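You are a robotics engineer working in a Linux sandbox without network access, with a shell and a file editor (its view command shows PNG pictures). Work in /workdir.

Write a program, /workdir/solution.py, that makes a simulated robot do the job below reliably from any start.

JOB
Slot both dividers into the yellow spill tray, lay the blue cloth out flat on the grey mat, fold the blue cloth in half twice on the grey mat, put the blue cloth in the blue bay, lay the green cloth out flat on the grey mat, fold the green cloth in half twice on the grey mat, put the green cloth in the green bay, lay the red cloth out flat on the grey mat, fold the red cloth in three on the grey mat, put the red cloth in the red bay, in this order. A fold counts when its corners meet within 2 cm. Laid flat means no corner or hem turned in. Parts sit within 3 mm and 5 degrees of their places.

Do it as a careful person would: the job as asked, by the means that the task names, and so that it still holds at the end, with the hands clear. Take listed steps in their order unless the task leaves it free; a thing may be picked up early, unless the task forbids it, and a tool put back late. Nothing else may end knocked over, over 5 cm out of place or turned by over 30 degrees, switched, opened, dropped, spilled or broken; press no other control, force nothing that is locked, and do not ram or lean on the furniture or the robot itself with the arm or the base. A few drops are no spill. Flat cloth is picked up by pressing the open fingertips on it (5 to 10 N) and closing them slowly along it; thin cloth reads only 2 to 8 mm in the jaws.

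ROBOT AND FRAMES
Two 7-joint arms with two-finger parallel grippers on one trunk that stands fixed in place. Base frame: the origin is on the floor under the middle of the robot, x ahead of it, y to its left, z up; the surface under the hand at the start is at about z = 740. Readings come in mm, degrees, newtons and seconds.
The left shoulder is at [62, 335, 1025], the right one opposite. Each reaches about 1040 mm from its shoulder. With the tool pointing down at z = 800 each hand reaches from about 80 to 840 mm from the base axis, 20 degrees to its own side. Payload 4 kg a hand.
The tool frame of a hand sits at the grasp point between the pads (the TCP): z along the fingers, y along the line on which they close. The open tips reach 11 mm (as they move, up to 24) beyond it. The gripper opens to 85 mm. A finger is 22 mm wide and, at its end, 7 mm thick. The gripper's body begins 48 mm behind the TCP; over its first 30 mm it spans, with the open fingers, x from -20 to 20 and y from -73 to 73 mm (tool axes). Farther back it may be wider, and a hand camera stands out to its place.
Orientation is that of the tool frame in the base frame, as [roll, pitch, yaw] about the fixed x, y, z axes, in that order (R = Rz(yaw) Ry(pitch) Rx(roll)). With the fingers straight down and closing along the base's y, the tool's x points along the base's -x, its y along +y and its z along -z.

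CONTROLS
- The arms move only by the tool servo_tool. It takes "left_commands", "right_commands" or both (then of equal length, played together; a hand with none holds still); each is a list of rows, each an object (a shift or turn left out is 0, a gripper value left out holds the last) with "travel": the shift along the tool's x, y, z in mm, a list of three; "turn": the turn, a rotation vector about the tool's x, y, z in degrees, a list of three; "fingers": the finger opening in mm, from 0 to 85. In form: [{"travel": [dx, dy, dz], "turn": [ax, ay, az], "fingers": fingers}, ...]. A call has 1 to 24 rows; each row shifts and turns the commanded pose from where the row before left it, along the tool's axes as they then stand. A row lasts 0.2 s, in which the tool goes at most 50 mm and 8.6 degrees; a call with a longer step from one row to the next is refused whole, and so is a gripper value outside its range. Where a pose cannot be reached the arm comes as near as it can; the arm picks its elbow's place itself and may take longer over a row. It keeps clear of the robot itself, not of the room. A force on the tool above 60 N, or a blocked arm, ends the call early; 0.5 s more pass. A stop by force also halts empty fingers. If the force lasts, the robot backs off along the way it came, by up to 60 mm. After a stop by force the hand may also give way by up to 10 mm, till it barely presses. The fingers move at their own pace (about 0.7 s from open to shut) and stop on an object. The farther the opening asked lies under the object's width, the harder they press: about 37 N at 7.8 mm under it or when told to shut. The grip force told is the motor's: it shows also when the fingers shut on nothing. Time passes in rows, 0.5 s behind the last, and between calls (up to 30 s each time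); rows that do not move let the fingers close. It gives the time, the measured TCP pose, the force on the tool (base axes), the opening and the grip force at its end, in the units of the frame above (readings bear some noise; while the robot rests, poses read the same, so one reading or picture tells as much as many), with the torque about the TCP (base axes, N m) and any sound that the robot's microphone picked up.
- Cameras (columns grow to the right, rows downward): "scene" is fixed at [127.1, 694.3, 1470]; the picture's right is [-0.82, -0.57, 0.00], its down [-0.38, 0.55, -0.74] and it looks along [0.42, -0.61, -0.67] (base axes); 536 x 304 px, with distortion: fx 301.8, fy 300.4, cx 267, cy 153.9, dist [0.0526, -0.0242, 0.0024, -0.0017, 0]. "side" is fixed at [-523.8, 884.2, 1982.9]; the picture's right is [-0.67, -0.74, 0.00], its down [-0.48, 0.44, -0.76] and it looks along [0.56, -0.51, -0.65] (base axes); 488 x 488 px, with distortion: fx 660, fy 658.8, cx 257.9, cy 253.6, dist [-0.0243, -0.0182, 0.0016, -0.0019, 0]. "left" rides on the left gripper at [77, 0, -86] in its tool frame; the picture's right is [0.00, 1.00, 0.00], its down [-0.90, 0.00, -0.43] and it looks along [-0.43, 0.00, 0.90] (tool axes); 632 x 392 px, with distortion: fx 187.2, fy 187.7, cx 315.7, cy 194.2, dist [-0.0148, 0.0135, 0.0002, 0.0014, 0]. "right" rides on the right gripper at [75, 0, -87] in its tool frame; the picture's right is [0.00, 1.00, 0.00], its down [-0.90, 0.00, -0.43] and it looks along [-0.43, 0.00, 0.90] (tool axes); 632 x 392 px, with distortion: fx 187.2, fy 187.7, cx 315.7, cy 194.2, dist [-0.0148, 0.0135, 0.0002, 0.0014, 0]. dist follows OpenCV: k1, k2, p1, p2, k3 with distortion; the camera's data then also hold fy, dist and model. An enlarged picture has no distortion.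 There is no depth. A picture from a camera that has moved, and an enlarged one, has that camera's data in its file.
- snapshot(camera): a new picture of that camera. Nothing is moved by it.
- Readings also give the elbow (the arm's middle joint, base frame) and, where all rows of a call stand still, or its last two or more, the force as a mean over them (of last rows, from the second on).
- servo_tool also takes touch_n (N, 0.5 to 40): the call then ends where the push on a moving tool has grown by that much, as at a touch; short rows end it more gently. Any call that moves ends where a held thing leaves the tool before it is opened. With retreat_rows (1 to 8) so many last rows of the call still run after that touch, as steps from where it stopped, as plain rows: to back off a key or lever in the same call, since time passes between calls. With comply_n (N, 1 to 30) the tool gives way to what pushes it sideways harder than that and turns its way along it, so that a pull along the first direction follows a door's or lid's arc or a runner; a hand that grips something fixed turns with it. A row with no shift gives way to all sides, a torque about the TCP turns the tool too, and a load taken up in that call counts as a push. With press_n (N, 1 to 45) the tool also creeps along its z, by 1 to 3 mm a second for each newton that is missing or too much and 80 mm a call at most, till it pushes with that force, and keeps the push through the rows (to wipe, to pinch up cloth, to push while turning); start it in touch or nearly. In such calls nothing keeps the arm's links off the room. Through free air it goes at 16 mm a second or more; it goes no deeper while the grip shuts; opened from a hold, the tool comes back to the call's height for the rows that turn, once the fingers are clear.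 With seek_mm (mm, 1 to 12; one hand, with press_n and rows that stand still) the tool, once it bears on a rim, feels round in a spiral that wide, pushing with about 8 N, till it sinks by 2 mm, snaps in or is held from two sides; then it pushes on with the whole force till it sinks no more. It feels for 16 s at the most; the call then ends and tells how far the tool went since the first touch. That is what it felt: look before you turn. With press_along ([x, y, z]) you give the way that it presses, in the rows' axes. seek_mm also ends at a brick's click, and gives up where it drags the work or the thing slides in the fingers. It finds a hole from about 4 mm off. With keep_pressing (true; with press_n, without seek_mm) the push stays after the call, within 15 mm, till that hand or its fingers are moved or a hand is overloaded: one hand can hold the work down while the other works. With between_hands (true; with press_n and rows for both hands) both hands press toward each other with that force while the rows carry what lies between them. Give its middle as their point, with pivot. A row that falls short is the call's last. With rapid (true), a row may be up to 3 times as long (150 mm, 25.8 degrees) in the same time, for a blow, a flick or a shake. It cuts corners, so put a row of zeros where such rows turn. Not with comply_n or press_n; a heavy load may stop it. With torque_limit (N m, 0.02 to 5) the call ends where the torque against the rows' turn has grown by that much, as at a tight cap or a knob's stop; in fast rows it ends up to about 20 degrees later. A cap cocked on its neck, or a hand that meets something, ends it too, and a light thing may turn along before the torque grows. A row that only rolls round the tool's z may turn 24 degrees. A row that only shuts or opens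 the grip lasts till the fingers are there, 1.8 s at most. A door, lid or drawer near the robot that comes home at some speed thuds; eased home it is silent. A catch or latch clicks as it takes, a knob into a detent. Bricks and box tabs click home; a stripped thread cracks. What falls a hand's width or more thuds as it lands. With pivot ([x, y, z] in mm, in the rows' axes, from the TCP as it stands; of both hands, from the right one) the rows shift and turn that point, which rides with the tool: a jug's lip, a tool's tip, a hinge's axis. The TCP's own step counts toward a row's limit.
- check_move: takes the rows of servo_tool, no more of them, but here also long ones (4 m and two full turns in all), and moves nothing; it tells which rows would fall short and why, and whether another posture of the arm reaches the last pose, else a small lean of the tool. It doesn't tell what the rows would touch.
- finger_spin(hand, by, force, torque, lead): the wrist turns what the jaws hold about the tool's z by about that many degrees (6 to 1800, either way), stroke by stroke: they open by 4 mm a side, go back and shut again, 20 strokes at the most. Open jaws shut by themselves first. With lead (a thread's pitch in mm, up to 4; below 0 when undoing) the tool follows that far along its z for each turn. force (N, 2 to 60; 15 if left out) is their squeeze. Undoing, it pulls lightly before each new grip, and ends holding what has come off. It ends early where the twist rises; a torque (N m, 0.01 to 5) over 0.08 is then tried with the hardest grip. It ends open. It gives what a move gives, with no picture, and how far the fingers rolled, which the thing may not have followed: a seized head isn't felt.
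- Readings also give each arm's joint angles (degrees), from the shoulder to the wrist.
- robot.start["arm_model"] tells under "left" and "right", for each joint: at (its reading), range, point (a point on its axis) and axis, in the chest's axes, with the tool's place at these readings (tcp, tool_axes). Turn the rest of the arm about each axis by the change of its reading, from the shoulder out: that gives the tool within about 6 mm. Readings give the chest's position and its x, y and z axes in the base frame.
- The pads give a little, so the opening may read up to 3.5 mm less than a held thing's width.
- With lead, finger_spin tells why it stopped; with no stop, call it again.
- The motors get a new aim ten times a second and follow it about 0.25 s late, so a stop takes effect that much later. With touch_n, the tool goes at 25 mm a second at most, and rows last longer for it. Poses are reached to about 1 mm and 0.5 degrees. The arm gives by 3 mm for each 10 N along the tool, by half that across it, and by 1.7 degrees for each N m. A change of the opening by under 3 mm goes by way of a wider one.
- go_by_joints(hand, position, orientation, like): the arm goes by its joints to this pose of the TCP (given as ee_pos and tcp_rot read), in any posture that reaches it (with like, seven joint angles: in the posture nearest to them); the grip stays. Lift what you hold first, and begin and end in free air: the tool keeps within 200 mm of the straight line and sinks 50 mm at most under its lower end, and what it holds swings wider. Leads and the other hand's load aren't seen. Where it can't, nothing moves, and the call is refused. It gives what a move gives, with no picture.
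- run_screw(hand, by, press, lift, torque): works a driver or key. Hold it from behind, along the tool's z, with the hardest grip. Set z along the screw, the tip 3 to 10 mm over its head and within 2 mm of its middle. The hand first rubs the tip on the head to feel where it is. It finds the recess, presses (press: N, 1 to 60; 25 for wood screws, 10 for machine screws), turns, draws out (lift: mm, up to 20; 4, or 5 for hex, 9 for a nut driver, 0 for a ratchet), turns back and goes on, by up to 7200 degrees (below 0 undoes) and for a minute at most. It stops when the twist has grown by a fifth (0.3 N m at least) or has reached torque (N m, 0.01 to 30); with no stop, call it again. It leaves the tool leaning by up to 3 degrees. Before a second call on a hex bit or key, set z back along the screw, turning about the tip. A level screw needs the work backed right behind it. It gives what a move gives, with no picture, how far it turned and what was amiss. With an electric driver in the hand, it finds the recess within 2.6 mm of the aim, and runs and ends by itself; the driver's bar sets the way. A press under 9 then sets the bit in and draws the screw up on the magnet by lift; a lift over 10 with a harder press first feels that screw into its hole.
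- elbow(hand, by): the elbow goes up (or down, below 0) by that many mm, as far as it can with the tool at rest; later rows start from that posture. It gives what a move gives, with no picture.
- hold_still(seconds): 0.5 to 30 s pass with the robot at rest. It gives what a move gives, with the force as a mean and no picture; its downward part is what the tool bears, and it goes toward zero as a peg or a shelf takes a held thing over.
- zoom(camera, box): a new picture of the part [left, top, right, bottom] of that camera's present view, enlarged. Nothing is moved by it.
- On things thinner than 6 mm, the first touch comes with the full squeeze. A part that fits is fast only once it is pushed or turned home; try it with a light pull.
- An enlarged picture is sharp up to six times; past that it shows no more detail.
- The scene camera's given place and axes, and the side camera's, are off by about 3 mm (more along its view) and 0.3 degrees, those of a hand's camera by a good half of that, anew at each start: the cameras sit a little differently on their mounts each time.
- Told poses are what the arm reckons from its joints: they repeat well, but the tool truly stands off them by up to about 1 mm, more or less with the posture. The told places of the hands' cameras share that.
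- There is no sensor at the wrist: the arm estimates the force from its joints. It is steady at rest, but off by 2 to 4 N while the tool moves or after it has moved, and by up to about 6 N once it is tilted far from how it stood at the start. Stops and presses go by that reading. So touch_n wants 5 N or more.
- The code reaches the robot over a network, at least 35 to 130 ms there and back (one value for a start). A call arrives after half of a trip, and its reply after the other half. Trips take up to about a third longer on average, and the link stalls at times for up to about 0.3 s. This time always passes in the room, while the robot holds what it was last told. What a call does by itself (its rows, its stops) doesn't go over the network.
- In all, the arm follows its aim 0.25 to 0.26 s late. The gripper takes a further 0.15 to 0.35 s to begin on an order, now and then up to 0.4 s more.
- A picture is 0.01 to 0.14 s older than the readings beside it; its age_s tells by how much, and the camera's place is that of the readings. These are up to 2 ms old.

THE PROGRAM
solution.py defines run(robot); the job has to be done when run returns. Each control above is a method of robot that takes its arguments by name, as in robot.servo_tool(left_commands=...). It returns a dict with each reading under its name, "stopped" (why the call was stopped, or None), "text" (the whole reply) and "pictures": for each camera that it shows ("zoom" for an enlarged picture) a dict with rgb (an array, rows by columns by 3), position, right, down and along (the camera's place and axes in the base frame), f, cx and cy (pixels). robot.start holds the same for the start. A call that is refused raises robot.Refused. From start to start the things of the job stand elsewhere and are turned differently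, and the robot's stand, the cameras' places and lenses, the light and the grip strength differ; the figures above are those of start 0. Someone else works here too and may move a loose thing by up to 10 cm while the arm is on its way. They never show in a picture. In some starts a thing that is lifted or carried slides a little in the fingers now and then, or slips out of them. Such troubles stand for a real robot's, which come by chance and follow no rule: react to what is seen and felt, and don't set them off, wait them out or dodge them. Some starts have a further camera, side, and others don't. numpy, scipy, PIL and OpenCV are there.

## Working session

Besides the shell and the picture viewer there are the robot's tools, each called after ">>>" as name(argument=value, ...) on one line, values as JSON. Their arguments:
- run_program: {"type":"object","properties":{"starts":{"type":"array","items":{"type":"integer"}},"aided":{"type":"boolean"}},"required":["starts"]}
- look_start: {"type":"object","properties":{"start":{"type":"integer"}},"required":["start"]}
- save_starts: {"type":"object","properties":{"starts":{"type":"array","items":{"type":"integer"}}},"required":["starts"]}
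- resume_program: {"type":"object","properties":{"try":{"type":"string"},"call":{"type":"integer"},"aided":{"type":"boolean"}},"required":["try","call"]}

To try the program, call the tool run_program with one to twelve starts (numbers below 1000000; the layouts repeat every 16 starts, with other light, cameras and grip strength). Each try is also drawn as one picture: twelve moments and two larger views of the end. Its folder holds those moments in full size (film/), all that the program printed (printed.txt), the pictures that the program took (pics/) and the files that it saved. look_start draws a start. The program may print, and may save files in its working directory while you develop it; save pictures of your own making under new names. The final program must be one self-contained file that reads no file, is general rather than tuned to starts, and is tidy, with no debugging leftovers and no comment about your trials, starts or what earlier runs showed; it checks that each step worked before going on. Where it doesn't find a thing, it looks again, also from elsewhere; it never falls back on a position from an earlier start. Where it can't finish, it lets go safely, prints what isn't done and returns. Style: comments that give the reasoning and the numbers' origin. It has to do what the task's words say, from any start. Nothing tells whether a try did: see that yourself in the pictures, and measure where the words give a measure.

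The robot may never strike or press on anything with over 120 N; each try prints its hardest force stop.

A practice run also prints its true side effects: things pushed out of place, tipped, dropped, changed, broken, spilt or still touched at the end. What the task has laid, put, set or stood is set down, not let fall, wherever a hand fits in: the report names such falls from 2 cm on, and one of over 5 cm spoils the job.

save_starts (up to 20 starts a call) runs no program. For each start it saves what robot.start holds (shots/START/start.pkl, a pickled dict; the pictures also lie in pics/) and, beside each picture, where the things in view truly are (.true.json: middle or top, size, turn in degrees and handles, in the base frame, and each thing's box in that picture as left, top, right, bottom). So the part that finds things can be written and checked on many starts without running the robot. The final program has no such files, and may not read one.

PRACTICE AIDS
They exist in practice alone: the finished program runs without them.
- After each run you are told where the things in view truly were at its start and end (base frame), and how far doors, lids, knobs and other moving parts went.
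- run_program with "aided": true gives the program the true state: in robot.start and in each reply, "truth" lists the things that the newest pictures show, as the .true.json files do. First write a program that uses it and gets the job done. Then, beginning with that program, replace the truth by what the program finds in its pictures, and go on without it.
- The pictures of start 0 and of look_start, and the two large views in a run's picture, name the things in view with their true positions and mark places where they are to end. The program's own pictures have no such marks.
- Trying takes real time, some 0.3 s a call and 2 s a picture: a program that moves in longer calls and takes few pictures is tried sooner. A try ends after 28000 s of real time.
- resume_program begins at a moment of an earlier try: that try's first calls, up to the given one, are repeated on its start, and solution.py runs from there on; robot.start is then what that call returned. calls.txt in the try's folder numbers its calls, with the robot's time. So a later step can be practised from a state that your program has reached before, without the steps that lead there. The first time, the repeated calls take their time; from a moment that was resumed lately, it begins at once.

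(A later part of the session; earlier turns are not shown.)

```bash
cd /workdir; cat dev/b.sh; cat dev/x19.py; wc -l dev/*.py; cat dev/d_cloth.py
```

```text
cd /workdir; cat dev/a_core.py dev/b_cloth_see.py dev/c_see.py dev/c_room.py dev/e_div.py dev/d_cloth.py dev/dbg.py dev/xlib.py dev/xroom.py dev/xdiv.py dev/$1.py > solution.py; (cd /tmp; python3 -c "exec(open('/workdir/solution.py').read())"); date
def quick_room(rig):
    room = Room(rig); room.mat = vec(TRUTH['grey mat']['top'][:2]); room.tray = vec(room.mat + (30, -350), 0)
    room.labels = {'blue': vec(-85, 67), 'green': vec(85, 67), 'red': vec(0, -83)}
    return room
def scoop_fold(C, shape, open_side, tilt=38., entry=55., side=20., lift=35., depth=14., width=30.):
    rig = C.rig; a, b, c, d = shape.edge(-Y); e = unit(b - a); inward = normal(e)
    (o, to_o), (s, to_s) = ((b, c), (a, d)) if e @ open_side > 0 else ((a, d), (b, c))
    u = unit(s - o); to_u = unit(to_s - to_o); ahead = unit(to_o - o)
    A = hem_grip(s + 20 * u, inward, True); A.slant_cost = 0.1
    B = Grip(None, o + side * u + depth * inward, inward, width, tilt, 1.); B.slant_cost = 0.5
    back = heading(-inward); held = 18.
    def arc_(p, end, slants): return [(p + k * (end - p), z, 0, sl, back) for (k, z), sl in zip(((0.1, 42), (0.5, 90), (0.9, 32), (1, 10)), slants)]
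    ta = [(A.point + 8 * inward, lift, 0)] + arc_(A.point, to_s + 20 * to_u - 32 * ahead, (0, 0, 0, 0))
    tb = [(o + entry * u + depth * inward, 5, 0)] + arc_(B.point, to_o + side * to_u - held * ahead, (tilt / 3, tilt, tilt + 35, tilt + 45))
    plan = C.plan([(0, dict(zip(order, ((A, ta), (B, tb)))), order) for order in (HANDS, HANDS[::-1])])
    jobs, (ha, hb) = plan
    if not C.pinch({ha: jobs[ha]}): return
    C.carry({ha: jobs[ha]}, 20, 1, 2)
    rot = jobs[hb][1][0][1]; low = rot[:, 1] * -np.sign(rot[2, 1])
    def at(xy, z=0.8):
        "lower pad's edge over xy, the finger's back z above the mat"
        return vec(xy, C.z + z + 7 * abs(rot[2, 1]) + 11 * abs(rot[2, 0])) - low * width / 2 - (TIP - 1) * rot[:, 2], rot
    p0 = o + entry * u - 14 * inward
    rig.move({hb: [at(p0 - 50 * u, 120), at(p0, 50), at(p0)]}, fingers=width); peek(rig, 'entry', hands=[hb, ha])
    rig.move({hb: at(o + entry * u + depth * inward)}, step=8); peek(rig, 'in', hands=[hb])
    rig.move({hb: at(o + side * u + depth * inward)}, step=8); peek(rig, 'slid', hands=[hb])
    rig.move({hb: (rig.pos(hb) + low * width / 4 + 3 * UP, None)}, fingers=0); rig.set_fingers([hb], 0); peek(rig, 'shut', hands=[hb]); log('REGRIP', [rig.gap(h) for h in jobs])
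    C.carry(jobs, 25, 2, 4); peek(rig, 'apex', hands=[hb])
    C.carry(jobs, 25, 4); peek(rig, 'end', hands=[hb])
    rig.play({ha: [{'fingers': 26.}], hb: [{'fingers': 12.}]})
    rig.move({ha: [(rig.pos(ha) + vec(34 * ahead, z), None) for z in (0, 60)], hb: [(rig.pos(hb) - 28 * rig.rot(hb)[:, 2] + z * UP, None) for z in (0, 60)]}, step=10)
def run(robot):
    rig = make_rig(robot); room = quick_room(rig); C = Cloth(rig, room, 'blue'); C.place = room.mat; PEEK[0] = 'none'
    op('begin blue'); s = C.look(170, 3)
    op('fold4'); scoop_fold(C, s, X); s = C.look(170, 5)
    profiles(rig, room, s, [('left', -90)], 'side')
   308 dev/a_core.py
   161 dev/b_cloth_see.py
   125 dev/base.py
   124 dev/c_room.py
   160 dev/c_see.py
   453 dev/d_cloth.py
    14 dev/data.py
    29 dev/dbg.py
   146 dev/e_div.py
    32 dev/fake.py
    11 dev/heaps.py
    14 dev/k.py
    37 dev/kin.py
    28 dev/looks.py
    14 dev/mont.py
    21 dev/offers.py
   304 dev/old2_d_cloth.py
   370 dev/old3_d_cloth.py
   415 dev/old4_d_cloth.py
   415 dev/old5_d_cloth.py
   315 dev/old_a_core.py
   247 dev/old_d_cloth.py
    24 dev/old_halve.py
    23 dev/ops.py
     8 dev/pairs.py
     6 dev/pick.py
     9 dev/seq.py
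    29 dev/show.py
    19 dev/trace.py
    15 dev/vis.py
    40 dev/x1.py
    12 dev/x10.py
    16 dev/x11.py
    14 dev/x12.py
     9 dev/x13.py
    52 dev/x14.py
     7 dev/x15.py
    13 dev/x16.py
    11 dev/x17.py
     8 dev/x18.py
    36 dev/x19.py
    38 dev/x2.py
    34 dev/x3.py
    35 dev/x4.py
    60 dev/x5.py
    14 dev/x6.py
    13 dev/x7.py
    22 dev/x8.py
    26 dev/x9.py
    20 dev/xdiv.py
    25 dev/xlib.py
   116 dev/xroom.py
    18 dev/xtrial.py
  4515 total


# ---------------------------------------------------------------- handling cloth

P = dict(tol=14., tries=1, short2=0., short3=5., stow_bite=38., stow_held=32., bite=38., held=32., side1=14., side2=22., tilt=3., force=7.,
         apex=0.75, slant=50., lay_slant=15., fold_slant=35., slack=8., halve=False, open=26., sweep=20., arc=(62., 62.), tip=12., halve_side=20.)


# Where a pose is out of reach: (a lean away from the shoulder, less of the slant asked for), in degrees; the least first.
EASINGS = sorted(itertools.product((0, 8, -8, 16, -16, 24, -24), (0, 10, 20, 35)), key=lambda e: abs(e[0]) + e[1])


def tip_pose(point, z, rot):
    """The pose with the shut fingertips over the point and their lowest edge at height z."""
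    return vec(point, z + 11 * abs(rot[2, 0]) + 7 * abs(rot[2, 1])) - TIP * rot[:, 2], rot


class Grip:
    """A pinch: the open jaws come down with their middle at `first` and shut at `point`, along
    `inward`. With a tilt, the finger on the side away from `inward` is the lower one."""

    def __init__(self, first, point, inward, width, tilt=0., lean_cost=0.5):
        self.first, self.point, self.inward, self.width = first, point, inward, width
        self.tilt, self.lean_cost, self.slant_cost = tilt, lean_cost, 0.


def pleat(point, across):
    """Both fingers on the cloth. The crease that this leaves runs into the cloth and lies down again."""
    return Grip(point, point, across, 42.)


def hem_grip(edge, inward, pinned=False, bite=None, lean_cost=0.5):
    """A pinch square to an edge, with the outer finger on the table beside it. The plain one draws
    the top layer toward the edge. In the pinned one the inner finger stays put while the outer
    one shoves all layers into the jaws, and the rest of the cloth lies still."""
    bite = bite or P['bite']
    first = edge + (bite - 8) / 2 * inward
    return Grip(first, edge + bite * inward if pinned else first, inward, bite + 8, P['tilt'] if pinned else 2., lean_cost)


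class Cloth:
    def __init__(self, rig, room, colour):
        self.rig, self.room, self.colour, self.size = rig, room, colour, vec(CLOTHS[colour])
        self.mat, self.z = room.mat, MAT_TOP
        self.place, self.ahead = None, np.zeros(2)
        self.missed = []

    # -- looking

    def view(self, place, radius, height):
        """The outline, if the cloth lies about there and is wholly in view."""
        rig = self.rig
        for _ in range(3):
            centre = vec(place, MAT_TOP + height)
            self.room.present('left', rig.view_pose('left', centre, 400, 0))
            shape = find_cloth(rig.close_up('left', ring(centre, radius, MAT_TOP)), self.colour, centre, self.mat, self.room.over_tray)
            if shape is None:
                break
            self.place = place = (shape.outline.min(0) + shape.outline.max(0)) / 2
            if shape.whole:
                return shape
            radius = max(radius + 40, 195)
        return None

    def look(self, radius=195., height=1.):
        known = [] if self.place is None else [self.place]
        spots = self.room.search(lambda pic: spot_cloth(pic, self.colour, self.room.over_tray), self.mat + vec(150, 230))
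        for place in itertools.chain(known, spots):
            shape = self.view(place, radius, height)
            if shape is not None:
                return shape
        raise Trouble('the %s cloth is not to be seen' % self.colour)

    # -- planning and doing one move of the cloth

    def ways(self, hand, grip, track):
        """All ways in which the hand can take the grip and follow the track of (place, height over
        the mat, swing about the vertical[, slant of the fingers, its heading]): a list of (cost, poses, bodies)."""
        rig, chain, found = self.rig, self.rig.chain[hand], []
        # At the pinch the hand leans only about the closing line, so that both fingers touch.
        for side, lean in itertools.product((90, -90), (0, 8, -8, 16, -16, 24, -24, 32, -32)):
            spin = heading(grip.inward) + side
            rot = tipped(grip.tilt, heading(grip.inward)) @ hand_down(spin, lean, spin)
            poses, cost, swung = [tip_pose(grip.point, self.z, rot)], grip.lean_cost * abs(lean), 0
            postures = [chain.posture(*poses[0])]
            for xy, height, swing, *slant in track:
                if postures[-1] is None:
                    break
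                degrees, toward = slant or (0, 0)
                turned = turn_about(UP, swing) @ rot
                for extra, short in EASINGS:
                    if short <= degrees:
                        pose = tip_pose(xy, self.z + height, tipped(extra, rig.outward(hand, xy)) @ tipped(degrees - short, toward) @ turned)
                        posture = chain.posture(*pose)
                        if posture is not None:
                            break
                # The wrist must not have to go round the other way, which would wring the cloth.
                wrung = abs(rig.tilt_and_spin(hand, *pose)[3] - rig.tilt_and_spin(hand, *poses[-1])[3] - swing + swung) > 120
                poses.append(pose)
                postures.append(None if wrung else posture)
                cost, swung = cost + 0.15 * abs(extra) + grip.slant_cost * short, swing
            if postures[-1] is not None:
                # With its wrist nearly straight the arm swings its elbow out, and on the right there is a wall.
                cost += 4 * (hand == 'right') * max(max(32 - q[5], 0) * (q[0] < 15) for q, _, _ in postures)
                found.append((cost, poses, [chain.body(pose, posture) for pose, posture in zip(poses, postures)]))
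        return sorted(found, key=lambda way: way[0])

    def plan(self, choices):
        """The best of the choices, each (cost, {hand: (grip, track)}, anything), as
        ({hand: (grip, poses)}, anything); or None."""
        best, least = None, np.inf
        for cost, jobs, note in sorted(choices, key=lambda c: c[0]):
            if cost >= least:
                break
            options = list(itertools.takewhile(bool, (self.ways(h, *job) for h, job in jobs.items())))
            for ways in itertools.product(*options) if len(options) == len(jobs) else ():
                total = cost + sum(w[0] for w in ways)
                if total >= least:
                    continue
                room = min(map(clearance, ways[0][2], ways[1][2])) if len(ways) == 2 else 50
                total += max(30 - room, 0)
                if room > 15 and total < least:
                    best, least = ({h: (jobs[h][0], w[1]) for h, w in zip(jobs, ways)}, note), total
        return best

    def work_jaws(self, jobs, start, end, shifts, force):
        """With the fingertips pressed on the cloth, go from one opening to another while the hands shift."""
        rig = self.rig
        # The push must have built up before the fingers begin to move.
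        rig.play({h: [{'fingers': float(start[h])}] * 8 for h in jobs}, press_n=force)
        for _ in range(4):
            left = {h: (end - rig.gap(h)) / (end - start[h]) for h in jobs}
            count = max(int(max(abs(end - rig.gap(h)) for h in jobs) // 4), 1)
            rows = {h: [{'fingers': float(f), 'travel': (rig.rot(h).T @ vec(shifts[h], 0) * left[h] / count).tolist()}
                        for f in np.linspace(min(rig.gap(h), 85), end, count + 1)[1:]] * any(map(norm, shifts.values())) + [{'fingers': float(end)}]
                    for h in jobs}
            # A call may end early where cloth slips about between the fingers.
            if not rig.play(rows, press_n=force):
                return

    def pinch(self, jobs):
        rig = self.rig
        widths = {h: grip.width for h, (grip, _) in jobs.items()}
        shoves = {h: grip.point - grip.first for h, (grip, _) in jobs.items()}
        firsts = {h: (poses[0][0] - vec(shoves[h], -1), poses[0][1]) for h, (_, poses) in jobs.items()}
        if self.room.approach(firsts, widths):
            self.work_jaws(jobs, widths, 0, shoves, P['force'])
            # Empty jaws read 0.1 mm or less, a single hem 1.6 or more.
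            if all(rig.gap(h) > 0.5 for h in jobs):
                self.missed = []
                return True
            self.missed += [grip.point for h, (grip, _) in jobs.items() if rig.gap(h) <= 0.5]
            rig.set_fingers(jobs, 30)
        else:
            self.missed += [grip.point for grip, _ in jobs.values()]
        rig.move({h: (rig.pos(h) + 70 * UP, None) for h in jobs})
        return False

    def carry(self, jobs, step, first=1, last=None):
        """Follow the tracks to their ends even if a hand loses its hold, so that nothing is let fall."""
        self.rig.follow({h: poses[first:last] for h, (_, poses) in jobs.items()}, step)

    @staticmethod
    def landing(hem, ahead, swing, layers, slant):
        """The stages of a track that put a held hem down at `hem`; see set_down."""
        low, end, (behind, high) = 1.7 * layers + 3, hem - P['held'] * ahead, P['arc']
        return [(end, low, swing), (end + P['sweep'] * ahead, low, swing)] + [
            (hem - (P['tip'] + s) * ahead, low + z, swing, lean, heading(-ahead)) for s, z, lean in (
                (0.4 * behind, 0.6 * high, 0.5 * P['slant']), (behind, high, P['slant']), (0.3 * behind, 0.45 * high, slant), (0, 0, slant))]

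    def set_down(self, jobs):
        """The pinch has doubled the hem over, and the cloth keeps that crease. So the jaws open, stand the
        flap up, take it anew, bend it the other way and put it down."""
        rig = self.rig
        rig.set_fingers(jobs, P['open'])
        self.carry(jobs, 7, -5, -4)
        rig.set_fingers(jobs, 0)
        self.carry(jobs, 25, -4, -2)
        self.carry(jobs, 25, -2)
        self.withdraw(jobs)

    def withdraw(self, jobs, opening=14):
        """Open a little and draw the fingers back along themselves, then up."""
        rig = self.rig
        rig.set_fingers(jobs, opening)
        rig.move({h: [(rig.pos(h) - 28 * rig.rot(h)[:, 2] + z * UP, None) for z in (0, 60)] for h in jobs}, step=25)

    # -- laying out

    def drag_out(self, grip):
        """Lift the cloth by a corner till it hangs free, and trail it across the mat."""
        x, choices = np.clip(self.mat[0], 400, 450), []
        for turned, (hand, side) in itertools.product((0, 30, -30, 60, -60), (('left', 1), ('right', -1))):
            grip_ = pleat(grip.point, along(heading(grip.inward) + turned))
            swing = wrap(90 - heading(grip_.inward), 180)
            path = ((330, norm(self.size)), (30, 90), (-100, 8)) if side > 0 else ((-150, norm(self.size) + 10), (90, 100), (220, 8))
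            track = [(grip.point, 150, 0)] + [(vec(x, self.mat[1] + y), z, swing) for y, z in path]
            choices.append((abs(turned) / 2 + 40 * (side < 0), {hand: (grip_, track)}, -side * Y))
        plan = self.plan(choices)
< truncated lines 292-310 >
...e at its ends and it lies straight.
        The cloth is turned over by this, so that the pinched hem ends on top."""
        choices, chord = [], grips[1].point - grips[0].point
        inward = normal(unit(chord)) * (1 if normal(chord) @ (grips[0].inward + grips[1].inward) > 0 else -1)
        crosswise = spacing > self.size.max()
        for (ahead, cost), order, turns in itertools.product(((X, 0), (-X, 8), (-Y, -4)), (HANDS, HANDS[::-1]), (0, 1)):
            swing = wrap(heading(ahead) - heading(inward))
            swing -= turns * 360 * np.sign(swing)
            # The mat is longer along y, and so the cloth is to lie.
            wide, deep = self.size[::-1] if ahead[0] else self.size
            if abs(swing) > 190 or (hem and hem != wide) or (crosswise and ahead[1]):
                continue
            onward = turn_about(UP, swing)[:2, :2] @ unit(chord)
            middle = self.mat + 40 * crosswise * Y - max(wide - 28 - spacing, 0) * (not hem) / 2 * onward
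            deep = norm(self.size) / 2 + 25 if crosswise else deep
            hang = (deep if hem or crosswise else np.hypot(self.size.max(), self.size.max() - spacing)) - 25
            start = middle - (deep / 2 + (55 if ahead[0] > 0 else 25 if ahead[0] else 110)) * ahead
            jobs, centre = {}, grips[0].point + chord / 2
            for h, grip, side in zip(order, grips, (-0.5, 0.5)):
                turn = swing + wrap(heading(inward) - heading(grip.inward)) * (not crosswise)
                line, end = side * spacing * onward, middle + deep / 2 * ahead
                # Half way to the mat, the hem has made half of its swing.
                jobs[h] = grip, [(grip.point, 140, 0), ((centre + start) / 2 + turn_about(UP, swing / 2)[:2, :2] @ (side * chord), hang + 30, turn / 2),
                                 (start + side * norm(chord) * onward, hang + 30, turn), (start + line + 20 * ahead, hang - 5, turn),
                                 (end + line - 100 * ahead, 50, turn), (end + line - 60 * ahead, 20, turn)
                                 ] + self.landing(end + line, ahead, turn, 1, P['lay_slant'])[:1 if crosswise else None]
                grip.slant_cost = 0.15
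            choices.append((0.1 * abs(swing) + cost, jobs, (ahead, onward)))
        plan = self.plan(choices)
        if plan and self.pinch(plan[0]):
            jobs, (self.ahead, onward) = plan
            self.carry(jobs, 42, 1, 4)
            if not hem:
                more = self.stretch(jobs, min(spacing + 110, norm(self.size))) - spacing
                # The hand on the tray's side keeps clear of it.
                shift = max(more - 30, 0) / 2 * Y * abs(onward[1])
                jobs = {h: (grip, [(pos + vec(side * more * onward + shift, 0), rot) for pos, rot in poses])
                        for side, (h, (grip, poses)) in zip((-0.5, 0.5), jobs.items())}
            self.carry(jobs, 42, 4, 8)
            self.withdraw(jobs, 36) if crosswise else self.set_down(jobs)
            self.place = self.mat
        return plan is not None

    def hem_length(self, length):
        return self.size[np.abs(self.size - length).argmin()]

    def offers(self, shape):
        """The ways to take hold that the outline offers, best first: (merit, grips, spacing, hem)."""
        found, count = [], len(shape.outline)

        def grip_at(index):
            return hem_grip(shape.outline[index % count], shape.inward[index % count])

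        if shape.area > 0.85 * self.size.prod():
            for k in range(4):
                a, b = shape.quad[k], shape.quad[(k + 1) % 4]
                e, hem = unit(b - a), self.hem_length(shape.sides[k] + 6)
                beside = np.abs((shape.outline - a) @ normal(e)) < 5
                flaws = shape.missing[k] + shape.missing[(k + 1) % 4] + abs(shape.sides[k] - hem) + 100 * np.mean(shape.shadow[beside])
                points = [shape.outline[np.linalg.norm(shape.outline - p, axis=1).argmin()] for p in (a + 15 * e, b - 15 * e)]
                found.append((400 - 4 * flaws, [hem_grip(p, normal(e)) for p in points], norm(points[0] - points[1]), hem))
        # A long straight side is likely a hem if it casts little shadow, ends at a right angle, and hung lowest and so lies hindmost.
        for start, length, angles in shape.straights():
            side = shape.span(start, 0, length)
            ends = [15 + 35 / np.tan(np.radians(np.clip(angle, 35, 90))) for angle in angles]
            grips = [grip_at(start + int(ends[0])), grip_at(start + length - int(ends[1]))][::1 if abs(angles[0] - 90) < abs(angles[1] - 90) else -1]
            trust = (0.85 + 0.25 * shape.inward[side].mean(0) @ self.ahead) / (1 + (np.mean(shape.shadow[side]) / 0.16) ** 2)
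            trust /= 1 + (np.abs(vec(angles) - 90).min() / 25) ** 2
            spacing = norm(grips[1].point - grips[0].point)
            if 115 < spacing and length < self.size.max() + 12:
                found.append((trust * (spacing - 40), grips, spacing, None))
        # Any two corners of the cloth's own will do, whatever lies between them.
        rear = (shape.outline @ self.ahead).min() + 25 * norm(self.ahead)
        own = [1 / (1 + (c['doubt'] * (0.6 if c['tip'] @ self.ahead < rear else 0.85)) ** 3) for c in shape.corners]
        for (corner, trust), (other, other_trust) in itertools.permutations(zip(shape.corners, own), 2):
            grips, length = [grip_at(corner['index'] + 14), grip_at(other['index'] - 14)], (other['index'] - corner['index']) % count
            apart, hem = norm(grips[1].point - grips[0].point), self.hem_length(length + 6)
            if length < count / 2 and 110 < apart < self.size.max() - 20:
                straight = abs(length - hem) < 20 and apart > hem - 42
                found.append((trust * other_trust * (300 if straight else 200), grips,
                              apart if straight else max(apart, self.size.min() - 28), hem if straight else None))
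        # The two ends of a long narrow shape are opposite corners; hung by them, the cloth opens to a triangle.
        points = shape.outline[::4]
        a, b = (points[i] for i in divmod(int(np.linalg.norm(points[:, None] - points, axis=2).argmax()), len(points)))
        if norm(b - a) > 0.6 * norm(self.size):
            ends = [(p, unit(points[np.linalg.norm(points - p, axis=1) < 45].mean(0) - p)) for p in (a, b)]
            found.append((70 if shape.area < 0.48 * self.size.prod() else 30, [pleat(p + 18 * inward, inward) for p, inward in ends], norm(self.size) - 40, None))
        for corner, trust in zip(shape.corners, own):
            inward = unit(corner['sides'][1] + corner['sides'][-1])
            found.append((45 * trust, [pleat(corner['tip'] + 18 * inward, inward)], None, None))
        return sorted(found, key=lambda f: -f[0] * 0.5 ** sum(norm(g.point - p) < 15 for g in f[1] for p in self.missed))

    def flaws(self, shape):
        """By how many mm the outline departs from the flat cloth's: (along its sides, at each corner)."""
        quad = shape.edge(X)
        sides = np.linalg.norm(np.roll(quad, -1, 0) - quad, axis=1)
        return np.abs(sides - self.size[[1, 0, 1, 0]]).max(), shape.missing

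    def on_mat(self, shape):
        return (np.abs(shape.outline - self.mat) < MAT / 2 + 2).all()

    def lay_flat(self):
        for _ in range(P.get('ops', 14)):
            shape = self.look()
            sides, corners = self.flaws(shape)
            if sides < 13 and corners.max() < 7 and self.on_mat(shape):
                return shape
            for _, grips, spacing, hem in self.offers(shape):
                if self.lay(grips, spacing, hem) if spacing else self.drag_out(*grips):
                    break
        raise Trouble('the %s cloth does not lie flat' % self.colour)

    # -- folding and stowing

    def halve(self, shape):
        """Lift the cloth by its middle line, so that both halves hang down, and trail them onto the mat."""
        choices, ahead = [], -X
        for side, order, way in itertools.product((X, Y), (HANDS, HANDS[::-1]), (1, -1)):
            a, b, c, d = shape.edge(side)
            middle, e, half = (a + b + c + d) / 4, unit(a + d - b - c), norm(a + b - c - d) / 4
            swing, hang = wrap(way * 90 - heading(e)), half - 18
            end, jobs = self.mat + vec(P.get('strip_x', -15), 0) + (half / 2 - 18) * ahead, {}
            for h, sign in zip(order, (1, -1)):
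                offset = sign * (norm(a + d - b - c) / 4 - P['halve_side'])
                grip = pleat(middle + offset * e, normal(e))
                line = end + way * offset * Y
                jobs[h] = grip, [(grip.point, hang + 25, 0), (line - 1.3 * hang * ahead, hang + 25, swing)] + [
                    (line - s * hang * ahead, 4 + z * hang, swing, slant, heading(-ahead)) for s, z, slant in (
                        (1.0, 0.93, 0), (0.6, 0.6, 10), (0.2, 0.25, 30), (0, 0.03, 30))]
                grip.slant_cost = 0.1
            if abs(swing) < 135:
                choices.append((0.1 * abs(swing), jobs, None))
        plan = self.plan(choices)
        if plan is None or not self.pinch(plan[0]):
            return False
        self.carry(plan[0], 25)
        self.withdraw(plan[0])
        self.place = end - half / 2 * ahead
        return True

    def fold(self, a, b, to_a, to_b, layers, double=None):
        """Take the edge a-b (the cloth lies to its left) over to to_a-to_b, where `layers` will then lie."""
        rig, e, to_e = self.rig, unit(b - a), unit(to_b - to_a)
        swing, reach, ahead = wrap(heading(to_e) - heading(e)), norm(to_a + to_b - a - b) / 2, normal(to_e)
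        spread = norm(b - a) / 2 - (P['side1'] if double is None else P['side2'])
        jobs = []
        for offset in (-spread, spread):
            edge, target = (a + b) / 2 + offset * e, (to_a + to_b) / 2 + offset * to_e
            # Of two layers, a leaning finger lets the lower hem slip through; at the crease (far side) that does no harm.
            grip = hem_grip(edge, normal(e), True, lean_cost=3 if double is not None and offset * e @ double > 0 else 0.5)
            grip.slant_cost = 0.2 if double is not None and offset * e @ double < 0 else 0.5
            track = [(grip.point + share * (target - P['held'] * ahead - grip.point), z, swing * share)
                     for share, z in ((0.08, 30), (0.5, P['apex'] * reach / 2), (0.9, 1.7 * layers + 25))]
            jobs.append((grip, track + self.landing(target, ahead, swing, layers, P['fold_slant'])))
        plan = self.plan([(0, dict(zip(order, jobs)), None) for order in (HANDS, HANDS[::-1])])
        if plan is None or not self.pinch(plan[0]):
            return False
        self.carry(plan[0], 25, 1, 5)
        self.set_down(plan[0])
        return True

    def fold_edge(self, shape, side, depth, layers, open_side=None):
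        """Lay the edge that faces `side` so deep inside the opposite one. Returns the new outline, or None if it hasn't the due size."""
        for _ in range(3):
            a, b, c, d = shape.edge(side)
            folded = self.fold(a, b, d + depth * unit(a - d), c + depth * unit(b - c), layers, open_side)
            shape = self.look(170, layers + 1)
            if folded:
                due = vec(norm(b - a), (norm(d - a) + depth) / 2)
                return shape if np.abs(shape.extent(side) - due).max() < P['tol'] else None
        return None

    def fold_in_four(self, shape):
        if P['halve']:
            self.halve(shape)
            shape, open_side = self.look(170, 3), X
            if np.abs(shape.extent(X) - self.size / (1, 2)).max() > P['tol']:
                return None
        else:
            open_side = X * np.sign(self.room.labels[self.colour][0])
            shape = self.fold_edge(shape, -open_side, 0, 2)
        return shape and self.fold_edge(shape, -Y, P['short2'], 4, open_side)

    def fold_in_three(self, shape):
        shape = self.fold_edge(shape, -Y, self.size[1] / 3 + P['short3'], 2)
        return shape and self.fold_edge(shape, Y, 0, 3)

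    def slide_in(self, shape):
        """Draw the packet by the middle of its crease over the tray's wall into the bay behind it."""
        room, (a, b, _, d) = self.room, shape.edge(-Y)
        grip = hem_grip((a + b) / 2, normal(unit(b - a)), True, bite=P['stow_bite'], lean_cost=1)
        (x, y), wall = room.labels[self.colour], TRAY[1] / 2
        end, swing = y - norm(d - a) / 2 + P['stow_held'], wrap(room.tray[2] + 90 - heading(grip.inward))
        track = [(grip.point, 12, 0)] + [(room.in_tray(vec(x, y)), z, swing) for y, z in (
            (wall + 45, 40), (wall + 10, 52), (wall - 40, 52), (end - 6, 42), (end - 6, 20), (end, 12))]
        return self.deliver([(0, {'right': (grip, track)}, None)])

    def lower_in(self, shape):
        """Lift the strip by one end and trail it along its bay, the same side up."""
        choices, bay = [], self.room.in_tray(self.room.labels[self.colour])
        for side, way in itertools.product((X, -X), (1, -1)):
            a, b, _, d = shape.edge(side)
            inward, length, ahead = normal(unit(b - a)), norm(d - a), way * along(self.room.tray[2])
            grip = hem_grip((a + b) / 2, inward, True, lean_cost=3)
            hang, floor, swing = length - P['held'], FLOOR - MAT_TOP, wrap(heading(ahead) - heading(-inward))
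            end, tail = bay + (length / 2 - P['held'] + 5) * ahead, bay - (length / 2 + 8) * ahead
            track = [(grip.point + 0.3 * hang * inward, 0.7 * hang, 0), (grip.point + 0.8 * hang * inward, hang + 65, 0),
                     (tail, hang + 65, swing), (tail, floor + hang + 5, swing)]
            track += [(end - hang * s * ahead, floor + 8 + hang * z, swing) for s, z in ((0.75, 0.85), (0.3, 0.4), (0, 0))]
            choices.append((0.1 * abs(swing), {'right': (grip, track)}, None))
        return self.deliver(choices)

    def deliver(self, choices):
        plan = self.plan(choices)
        if plan is None or not self.pinch(plan[0]):
            return False
        self.carry(plan[0], 25)
        self.rig.set_fingers(plan[0], 30)
        self.rig.move({'right': (self.rig.pos('right') + 90 * UP, None)}, step=30)
        return True

    def seen_in_bay(self):
        rig, room = self.rig, self.room
        centre = vec(room.in_tray(room.labels[self.colour]), FLOOR + 6)
        room.present('right', rig.view_pose('right', centre, 360, 0))
        return find_cloth(rig.close_up('right', ring(centre, 170, FLOOR)), self.colour, centre, self.mat)

    def put_away(self):
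        square = self.size[0] == self.size[1]
        for _ in range(P['tries']):
            shape = (self.fold_in_four if square else self.fold_in_three)(self.lay_flat())
            for _ in range(3 * bool(shape)):
                if (self.slide_in if square else self.lower_in)(shape):
                    return self.seen_in_bay()
                shape = self.look(170, 5)
        raise Trouble('the %s cloth is not folded' % self.colour)
```

```bash
cd /workdir; cat dev/a_core.py
```

```text
import itertools
import math

import numpy as np
import cv2
from scipy import ndimage, optimize
from scipy.spatial.transform import Rotation

HANDS = ('left', 'right')
X, Y, UP = np.array([1., 0.]), np.array([0., 1.]), np.array([0., 0., 1.])
TABLE = 740.
MAT, MAT_TOP = np.array([300., 330.]), TABLE + 1
TRAY, FLOOR, RIM = np.array([346., 308.]), TABLE + 4, TABLE + 34
THICK, HIGH = 4., 40.
CLOTHS = {'blue': (260, 260), 'green': (260, 260), 'red': (260, 300)}
TIP = 24.  # The shut fingertips end this far beyond the TCP.


class Trouble(Exception):
    """A step has failed; the text tells which."""


# ---------------------------------------------------------------- geometry

def vec(*parts):
    return np.concatenate([np.atleast_1d(p) for p in parts], dtype=float)


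def unit(v):
    return np.asarray(v, float) / max(norm(v), 1e-9)


def norm(v):
    return math.hypot(*v)


def heading(v):
    return math.degrees(math.atan2(v[1], v[0]))


def along(degrees):
    return np.array([math.cos(math.radians(degrees)), math.sin(math.radians(degrees))])


def normal(v):
    return np.array([-v[1], v[0]], float)


def arc(cosine):
    return math.degrees(math.acos(min(max(cosine, -1), 1)))


def wrap(degrees, period=360.):
    return (degrees + period / 2) % period - period / 2


def turn_about(axis, degrees):
    return cv2.Rodrigues(unit(axis) * np.radians(degrees))[0]


def tipped(lean, toward):
    """The turn that tips downward fingers by `lean` degrees toward the heading `toward`."""
    return turn_about((*along(toward - 90), 0), lean)


def hand_down(camera_side, lean=0., toward=0.):
    """Fingers down, with the hand camera (the tool's x) on the side of the given heading."""
    return tipped(lean, toward) @ turn_about(UP, camera_side) @ np.diag([1., -1., -1.])


def ring(centre, radius, z):
    return np.array([vec(centre[:2] + radius * along(a), z) for a in range(0, 360, 15)])


# ---------------------------------------------------------------- cameras

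def project(pic, points):
    """Pixels of base-frame points; points behind the camera land far outside the picture."""
    d = np.asarray(points, float) - pic['position']
    depth = np.maximum(d @ pic['along'], 1e-3)
    x, y = np.clip(d @ pic['right'] / depth, -3, 3), np.clip(d @ pic['down'] / depth, -3, 3)
    if pic.get('dist') is not None:
        k1, k2, p1, p2, k3 = pic['dist']
        r2 = x * x + y * y
        gain = 1 + np.minimum(r2, 4) * (k1 + np.minimum(r2, 4) * (k2 + np.minimum(r2, 4) * k3))
        x, y = (x * gain + 2 * p1 * x * y + p2 * (r2 + 2 * x * x),
                y * gain + p1 * (r2 + 2 * y * y) + 2 * p2 * x * y)
    return np.stack([pic['f'] * x + pic['cx'], pic.get('fy', pic['f']) * y + pic['cy']], -1)


def sample(pic, points, image=None):
    """The picture's values at base-frame points (a grid of them), and which of them are in view."""
    image = pic['rgb'] if image is None else image
    uv = project(pic, points).astype(np.float32)
    seen = (uv[..., 0] >= 0) & (uv[..., 0] <= image.shape[1] - 1) & (uv[..., 1] >= 0) & (uv[..., 1] <= image.shape[0] - 1)
    return cv2.remap(image, uv[..., 0], uv[..., 1], cv2.INTER_LINEAR, borderMode=cv2.BORDER_REPLICATE), seen


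class Plan:
    """A picture redrawn as a map of the level plane at height z: columns along x, rows along y."""

    def __init__(self, pic, low, high, z, cell):
        self.pic, self.low, self.z, self.cell = pic, vec(low), z, cell
        x, y = np.meshgrid(np.arange(low[0], high[0], cell), np.arange(low[1], high[1], cell))
        self.xy = np.stack([x, y], -1)
        self.rgb, self.seen = sample(pic, np.dstack([x, y, np.full_like(x, z)]))

    def map(self, image):
        """An image that was made from the picture, redrawn likewise."""
        return sample(self.pic, np.dstack([self.xy, np.full(self.seen.shape, self.z)]), image)[0]

    def to_mm(self, pixels):
        return self.low + np.asarray(pixels, float) * self.cell

    def to_px(self, points):
        return (np.asarray(points, float)[..., :2] - self.low) / self.cell


# ---------------------------------------------------------------- arms

class Chain:
    """An arm with its elbow straight up, by the lengths in robot.start, to choose poses that it reaches with ease."""

    def __init__(self, start, hand):
        model = start['arm_model'][hand]
        points, axes, tcp = np.array(model['point']), np.array(model['axis']), vec(model['tcp'])
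        self.shoulder = vec(points[0][:2], points[1][2]) + start['chest position']
        links = np.diff([points[1], points[3], points[5], tcp], axis=0)
        self.lengths = np.linalg.norm(links, axis=1)
        # The two arms count their rolling joints in opposite senses.
        self.senses = np.sign([axes[0][2], 1, 1, 1, axes[4] @ links[1], 1, axes[6] @ links[2]])

    def posture(self, pos, rot):
        """(joint angles, elbow, wrist) at a pose, or None if it is out of easy reach."""
        upper, fore, hand = self.lengths
        wrist = pos - hand * rot[:, 2]
        span = wrist - self.shoulder
        bend = arc((span @ span - upper ** 2 - fore ** 2) / (2 * upper * fore))
        lift = heading((span[2], norm(span[:2]))) - heading(upper * X + fore * along(bend))
        (x, y), (c, s) = along(heading(span)), along(lift + bend)
        rest = np.array([[c * x, c * y, -s], [-y, x, 0], [s * x, s * y, c]]) @ rot * (-1, -1, 1)
        joints = self.senses * (heading(span), lift, 0, bend, heading(rest[:, 2]), arc(rest[2, 2]), heading((-rest[2, 0], rest[2, 1])))
        # Some ten degrees inside the ranges, and 20 from a stretched elbow.
        if 20 < joints[3] < 138 and abs(joints[4]) < 120 and joints[5] < 110 and abs(joints[6]) < 155:
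            return joints, self.shoulder + upper * along(lift)[[1, 1, 0]] * (x, y, 1), wrist
        return None

    @staticmethod
    def body(pose, posture):
        """The forearm, hand and camera, as spheres (x, y, z, radius)."""
        (pos, rot), (_, elbow, wrist) = pose, posture
        links = np.vstack([np.linspace(elbow, wrist, 6), np.linspace(wrist, pos - 142 * rot[:, 2], 4)])
        hand = np.array([[0, 0, 5, 18], [0, 30, -40, 24], [0, -30, -40, 24], [0, 0, -90, 42], [76, 25, -100, 28], [76, -25, -100, 28]])
        return np.vstack([np.c_[links, np.full(len(links), 50)], np.c_[pos + hand[:, :3] @ rot.T, hand[:, 3]]])


def clearance(a, b):
    return float((np.linalg.norm(a[:, None, :3] - b[:, :3], axis=2) - a[:, 3:] - b[:, 3]).min())


class Rig:
    """The robot, moved by poses in the base frame."""

    def __init__(self, robot):
        self.robot, self.reply = robot, robot.start
        self.chain = {h: Chain(robot.start, h) for h in HANDS}
        self.mount = {}
        self.trim = {h: np.zeros(3) for h in HANDS}  # How far each camera truly sits from its told place, in tool axes.
        for h in HANDS:
            pic, rot = robot.start['pictures'][h], self.rot(h)
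            self.mount[h] = dict(pic, position=rot.T @ (pic['position'] - self.pos(h)),
                                 **{k: rot.T @ pic[k] for k in ('right', 'down', 'along')})

    def call(self, control, **arguments):
        reply = getattr(self.robot, control)(**arguments)
        if 'left_ee_pos' in reply:
            self.reply = reply
        return reply

    def pos(self, hand):
        return vec(self.reply[hand + '_ee_pos'])

    def rot(self, hand):
        return Rotation.from_euler('xyz', self.reply[hand + '_tcp_rot'], degrees=True).as_matrix()

    def gap(self, hand):
        return self.reply[hand + '_finger_gap']

    def force(self, hand):
        return vec(self.reply[hand + '_contact_force'])

    def outward(self, hand, point):
        """Heading from the shoulder to the point. With the camera on that side the wrist roll is mid-range."""
        return heading(point[:2] - self.chain[hand].shoulder[:2])

    def reaches(self, hand, pos, rot):
        return self.chain[hand].posture(pos, rot) is not None

    def reset_posture(self, hand, pos, rot):
        try:
            self.call('go_by_joints', hand=hand, position=pos.tolist(), like=self.chain[hand].posture(pos, rot)[0].tolist(),
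                      orientation=Rotation.from_matrix(rot).as_euler('xyz', degrees=True).tolist())
        except self.robot.Refused:
            self.move({hand: (pos, rot)})

    def tilt_and_spin(self, hand, pos, rot):
        """An orientation as a tilt of the fingers and a spin about the vertical. The spin is counted
        round the middle of the wrist's range, so that a turn never passes the wrist's end stop."""
        axis = vec(-normal(rot[:, 2]), 0)
        tilt = unit(axis) * np.arctan2(norm(axis), -rot[2, 2])
        spin = heading(rot[:, 0] @ cv2.Rodrigues(tilt)[0])
        middle = self.outward(hand, pos - 300 * rot[:, 2])
        return vec(tilt, middle + wrap(spin - middle))

    def move(self, ways, step=48., fingers=None, **options):
        """Move one hand or both together through lists of poses (position, orientation; None keeps
        it), at most `step` mm a row. Returns why the move was stopped, or None."""
        ways = {h: w if isinstance(w, list) else [w] for h, w in ways.items()}
        states = {h: [vec(self.pos(h), self.tilt_and_spin(h, self.pos(h), self.rot(h)))] for h in ways}
        for k in range(max(len(w) for w in ways.values())):
            goals, count = {}, 1
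            for h, way in ways.items():
                pos, rot = way[min(k, len(way) - 1)]
                last = states[h][-1]
                goals[h] = vec(last[:3] if pos is None else pos,
                               last[3:] if rot is None else self.tilt_and_spin(h, last[:3] if pos is None else pos, rot))
                change = goals[h] - last
                # A row may turn 8.6 degrees.
                turn = np.hypot(np.degrees(norm(change[3:6])), change[6])
                count = max(count, int(np.ceil(norm(change[:3]) / step - 1e-6)), int(np.ceil(turn / 8.)))
            for h in ways:
                states[h] += list(np.linspace(states[h][-1], goals[h], count + 1)[1:])
        rows = {}
        for h, track in states.items():
            rots = [Rotation.from_rotvec(s[3:6]).as_matrix() @ hand_down(s[6]) for s in track]
            rows[h] = [{'travel': (r0.T @ (s1 - s0)[:3]).tolist(),
                        'turn': Rotation.from_matrix(r0.T @ r1).as_rotvec(degrees=True).tolist()}
                       for s0, s1, r0, r1 in zip(track, track[1:], rots, rots[1:])]
            opening = fingers.get(h) if isinstance(fingers, dict) else fingers
            if opening is not None:
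                rows[h][0]['fingers'] = float(opening)
        return self.play(rows, **options)

    def follow(self, ways, step):
        """Like move, but after a stop the hands go on from the leg on which they stand."""
        for _ in range(3):
            hand = next(iter(ways))
            points = np.array([self.pos(hand)] + [pos for pos, _ in ways[hand]])
            stopped = self.move(ways, step)
            if not stopped or 'arm on' in stopped:
                return
            detours = (np.linalg.norm(points[:-1] - self.pos(hand), axis=1) + np.linalg.norm(points[1:] - self.pos(hand), axis=1)
                       - np.linalg.norm(np.diff(points, axis=0), axis=1))
            ways = {h: way[int(detours.argmin()):] for h, way in ways.items()}

    def play(self, rows, **options):
        for first in range(0, len(next(iter(rows.values()))), 24):
            self.call('servo_tool', **{h + '_commands': r[first:first + 24] for h, r in rows.items()}, **options)
            if self.reply['stopped']:
                return self.reply['stopped']
        return None

    def set_fingers(self, hands, *openings, **options):
        return self.play({h: [{'fingers': float(w)} for w in openings] for h in hands}, **options)

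    def camera(self, hand, pos=None, rot=None):
        """The hand camera's data with the tool at the given pose, or as it stands."""
        pos, rot = (self.pos(hand), self.rot(hand)) if pos is None else (pos, rot)
        mount = self.mount[hand]
        return dict(mount, position=pos + rot @ mount['position'], **{k: rot @ mount[k] for k in ('right', 'down', 'along')})

    def wide_view(self, hand):
        """The part of the hand camera's picture that lies above the fingers."""
        pic = self.call('snapshot', camera=hand)['pictures'][hand]
        return dict(pic, rgb=pic['rgb'][:int(pic['cy']) + 8])

    def close_up(self, hand, points):
        """An enlarged picture of the hand's camera that takes in the points."""
        cam = self.camera(hand)
        size = vec(cam['rgb'].shape[1::-1])
        uv = project(cam, points)
        # An enlargement is sharp up to six times.
        half = np.minimum(np.maximum(np.ptp(uv, axis=0), size / 6), size) / 2
        middle = np.clip((uv.min(0) + uv.max(0)) / 2, half, size - half)
        box = np.round(vec(middle - half, middle + half)).astype(int).tolist()
        pic = self.call('zoom', camera=hand, box=box)['pictures']['zoom']
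        return dict(pic, position=pic['position'] + self.rot(hand) @ self.trim[hand])

    def view_pose(self, hand, point, distance, camera_side=None):
        """A pose that shows the point clear of the fingers, as nearly from above as the reach allows."""
        out = self.outward(hand, point)
        for lean in (0, 8, 16, 24, 32, 40, 48):
            rot = hand_down(out if camera_side is None else camera_side, lean, out)
            # Above the fingers the picture spans from 0.37 ahead of the tool's z to 0.59 behind it, per unit of distance.
            pos = point - rot @ (distance * unit([-0.11, 0, 1]) + self.mount[hand]['position'])
            if self.reaches(hand, pos, rot):
                return pos, rot
        raise Trouble('no view of a thing at %s' % np.round(point))

    def side_view(self, hand, point, toward, elevation, distance):
        """A pose that shows the point from the side, looking along the heading `toward`."""
        sight = vec(np.cos(np.radians(elevation)) * along(toward), -np.sin(np.radians(elevation)))
        for side, lean in ((toward, 95), (toward, 85), (toward, 75), (toward + 180, 60), (toward + 180, 70)):
            rot = hand_down(side, lean - elevation, toward)
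            pos = point - distance * sight - rot @ self.mount[hand]['position']
            if self.reaches(hand, pos, rot):
                return pos, rot
        raise Trouble('no view of a thing at %s' % np.round(point))
```

>>> resume_program(try="034_start9", call=77, aided=true)

```text
start 9: the program ran to its end; ended at 205 s after 14 calls; force stops 0; side effects: none; picture: runs/035_start9/film.png
truly, at the start (base frame, mm): long divider middle [811.0, -153.0, 760.0], turned -128.0 degrees; short divider middle [691.0, -164.0, 765.0], turned -94.0 degrees; blue cloth middle [404.0, 391.0, 756.0], its own corners [[366.0, 468.0, 741.0], [356.0, 356.0, 741.0], [481.0, 275.0, 745.0], [495.0, 463.0, 741.0]], 41% lying open; grey mat top [425.0, 110.0, 741.0], turned -90.0 degrees; blue bay top [369.0, -172.0, 744.0], turned -90.0 degrees; green cloth middle [737.0, 438.0, 753.0], its own corners [[755.0, 484.0, 741.0], [806.0, 422.0, 742.0], [733.0, 502.0, 758.0], [650.0, 500.0, 741.0]], 25% lying open; green bay top [540.0, -172.0, 744.0], turned -90.0 degrees; red cloth middle [704.0, 178.0, 758.0], its own corners [[666.0, 199.0, 741.0], [727.0, 85.0, 742.0], [679.0, 218.0, 764.0], [662.0, 293.0, 741.0]], 24% lying open; red bay top [455.0, -324.0, 744.0], turned -90.0 degrees; spill tray middle [455.0, -240.0, 757.0], turned -90.0 degrees; divider stand middle [713.0, -166.0, 748.0], turned -94.0 degrees
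truly, at the end (base frame, mm): long divider middle [811.0, -153.0, 760.0], turned -128.0 degrees; short divider middle [691.0, -164.0, 765.0], turned -94.0 degrees; blue cloth middle [419.0, 110.0, 744.0], its own corners [[476.0, 240.0, 742.0], [472.0, 236.0, 757.0], [472.0, -17.0, 759.0], [477.0, -6.0, 742.0]], 50% lying open; grey mat top [425.0, 110.0, 741.0], turned -90.0 degrees; blue bay top [369.0, -172.0, 744.0], turned -90.0 degrees; green cloth middle [737.0, 438.0, 753.0], its own corners [[755.0, 484.0, 741.0], [806.0, 422.0, 742.0], [733.0, 502.0, 758.0], [650.0, 500.0, 741.0]], 25% lying open; green bay top [540.0, -172.0, 744.0], turned -90.0 degrees; red cloth middle [704.0, 178.0, 758.0], its own corners [[666.0, 199.0, 741.0], [727.0, 85.0, 742.0], [679.0, 218.0, 764.0], [662.0, 293.0, 741.0]], 24% lying open; red bay top [455.0, -324.0, 744.0], turned -90.0 degrees; spill tray middle [455.0, -240.0, 757.0], turned -90.0 degrees; divider stand middle [713.0, -166.0, 748.0], turned -94.0 degrees
```

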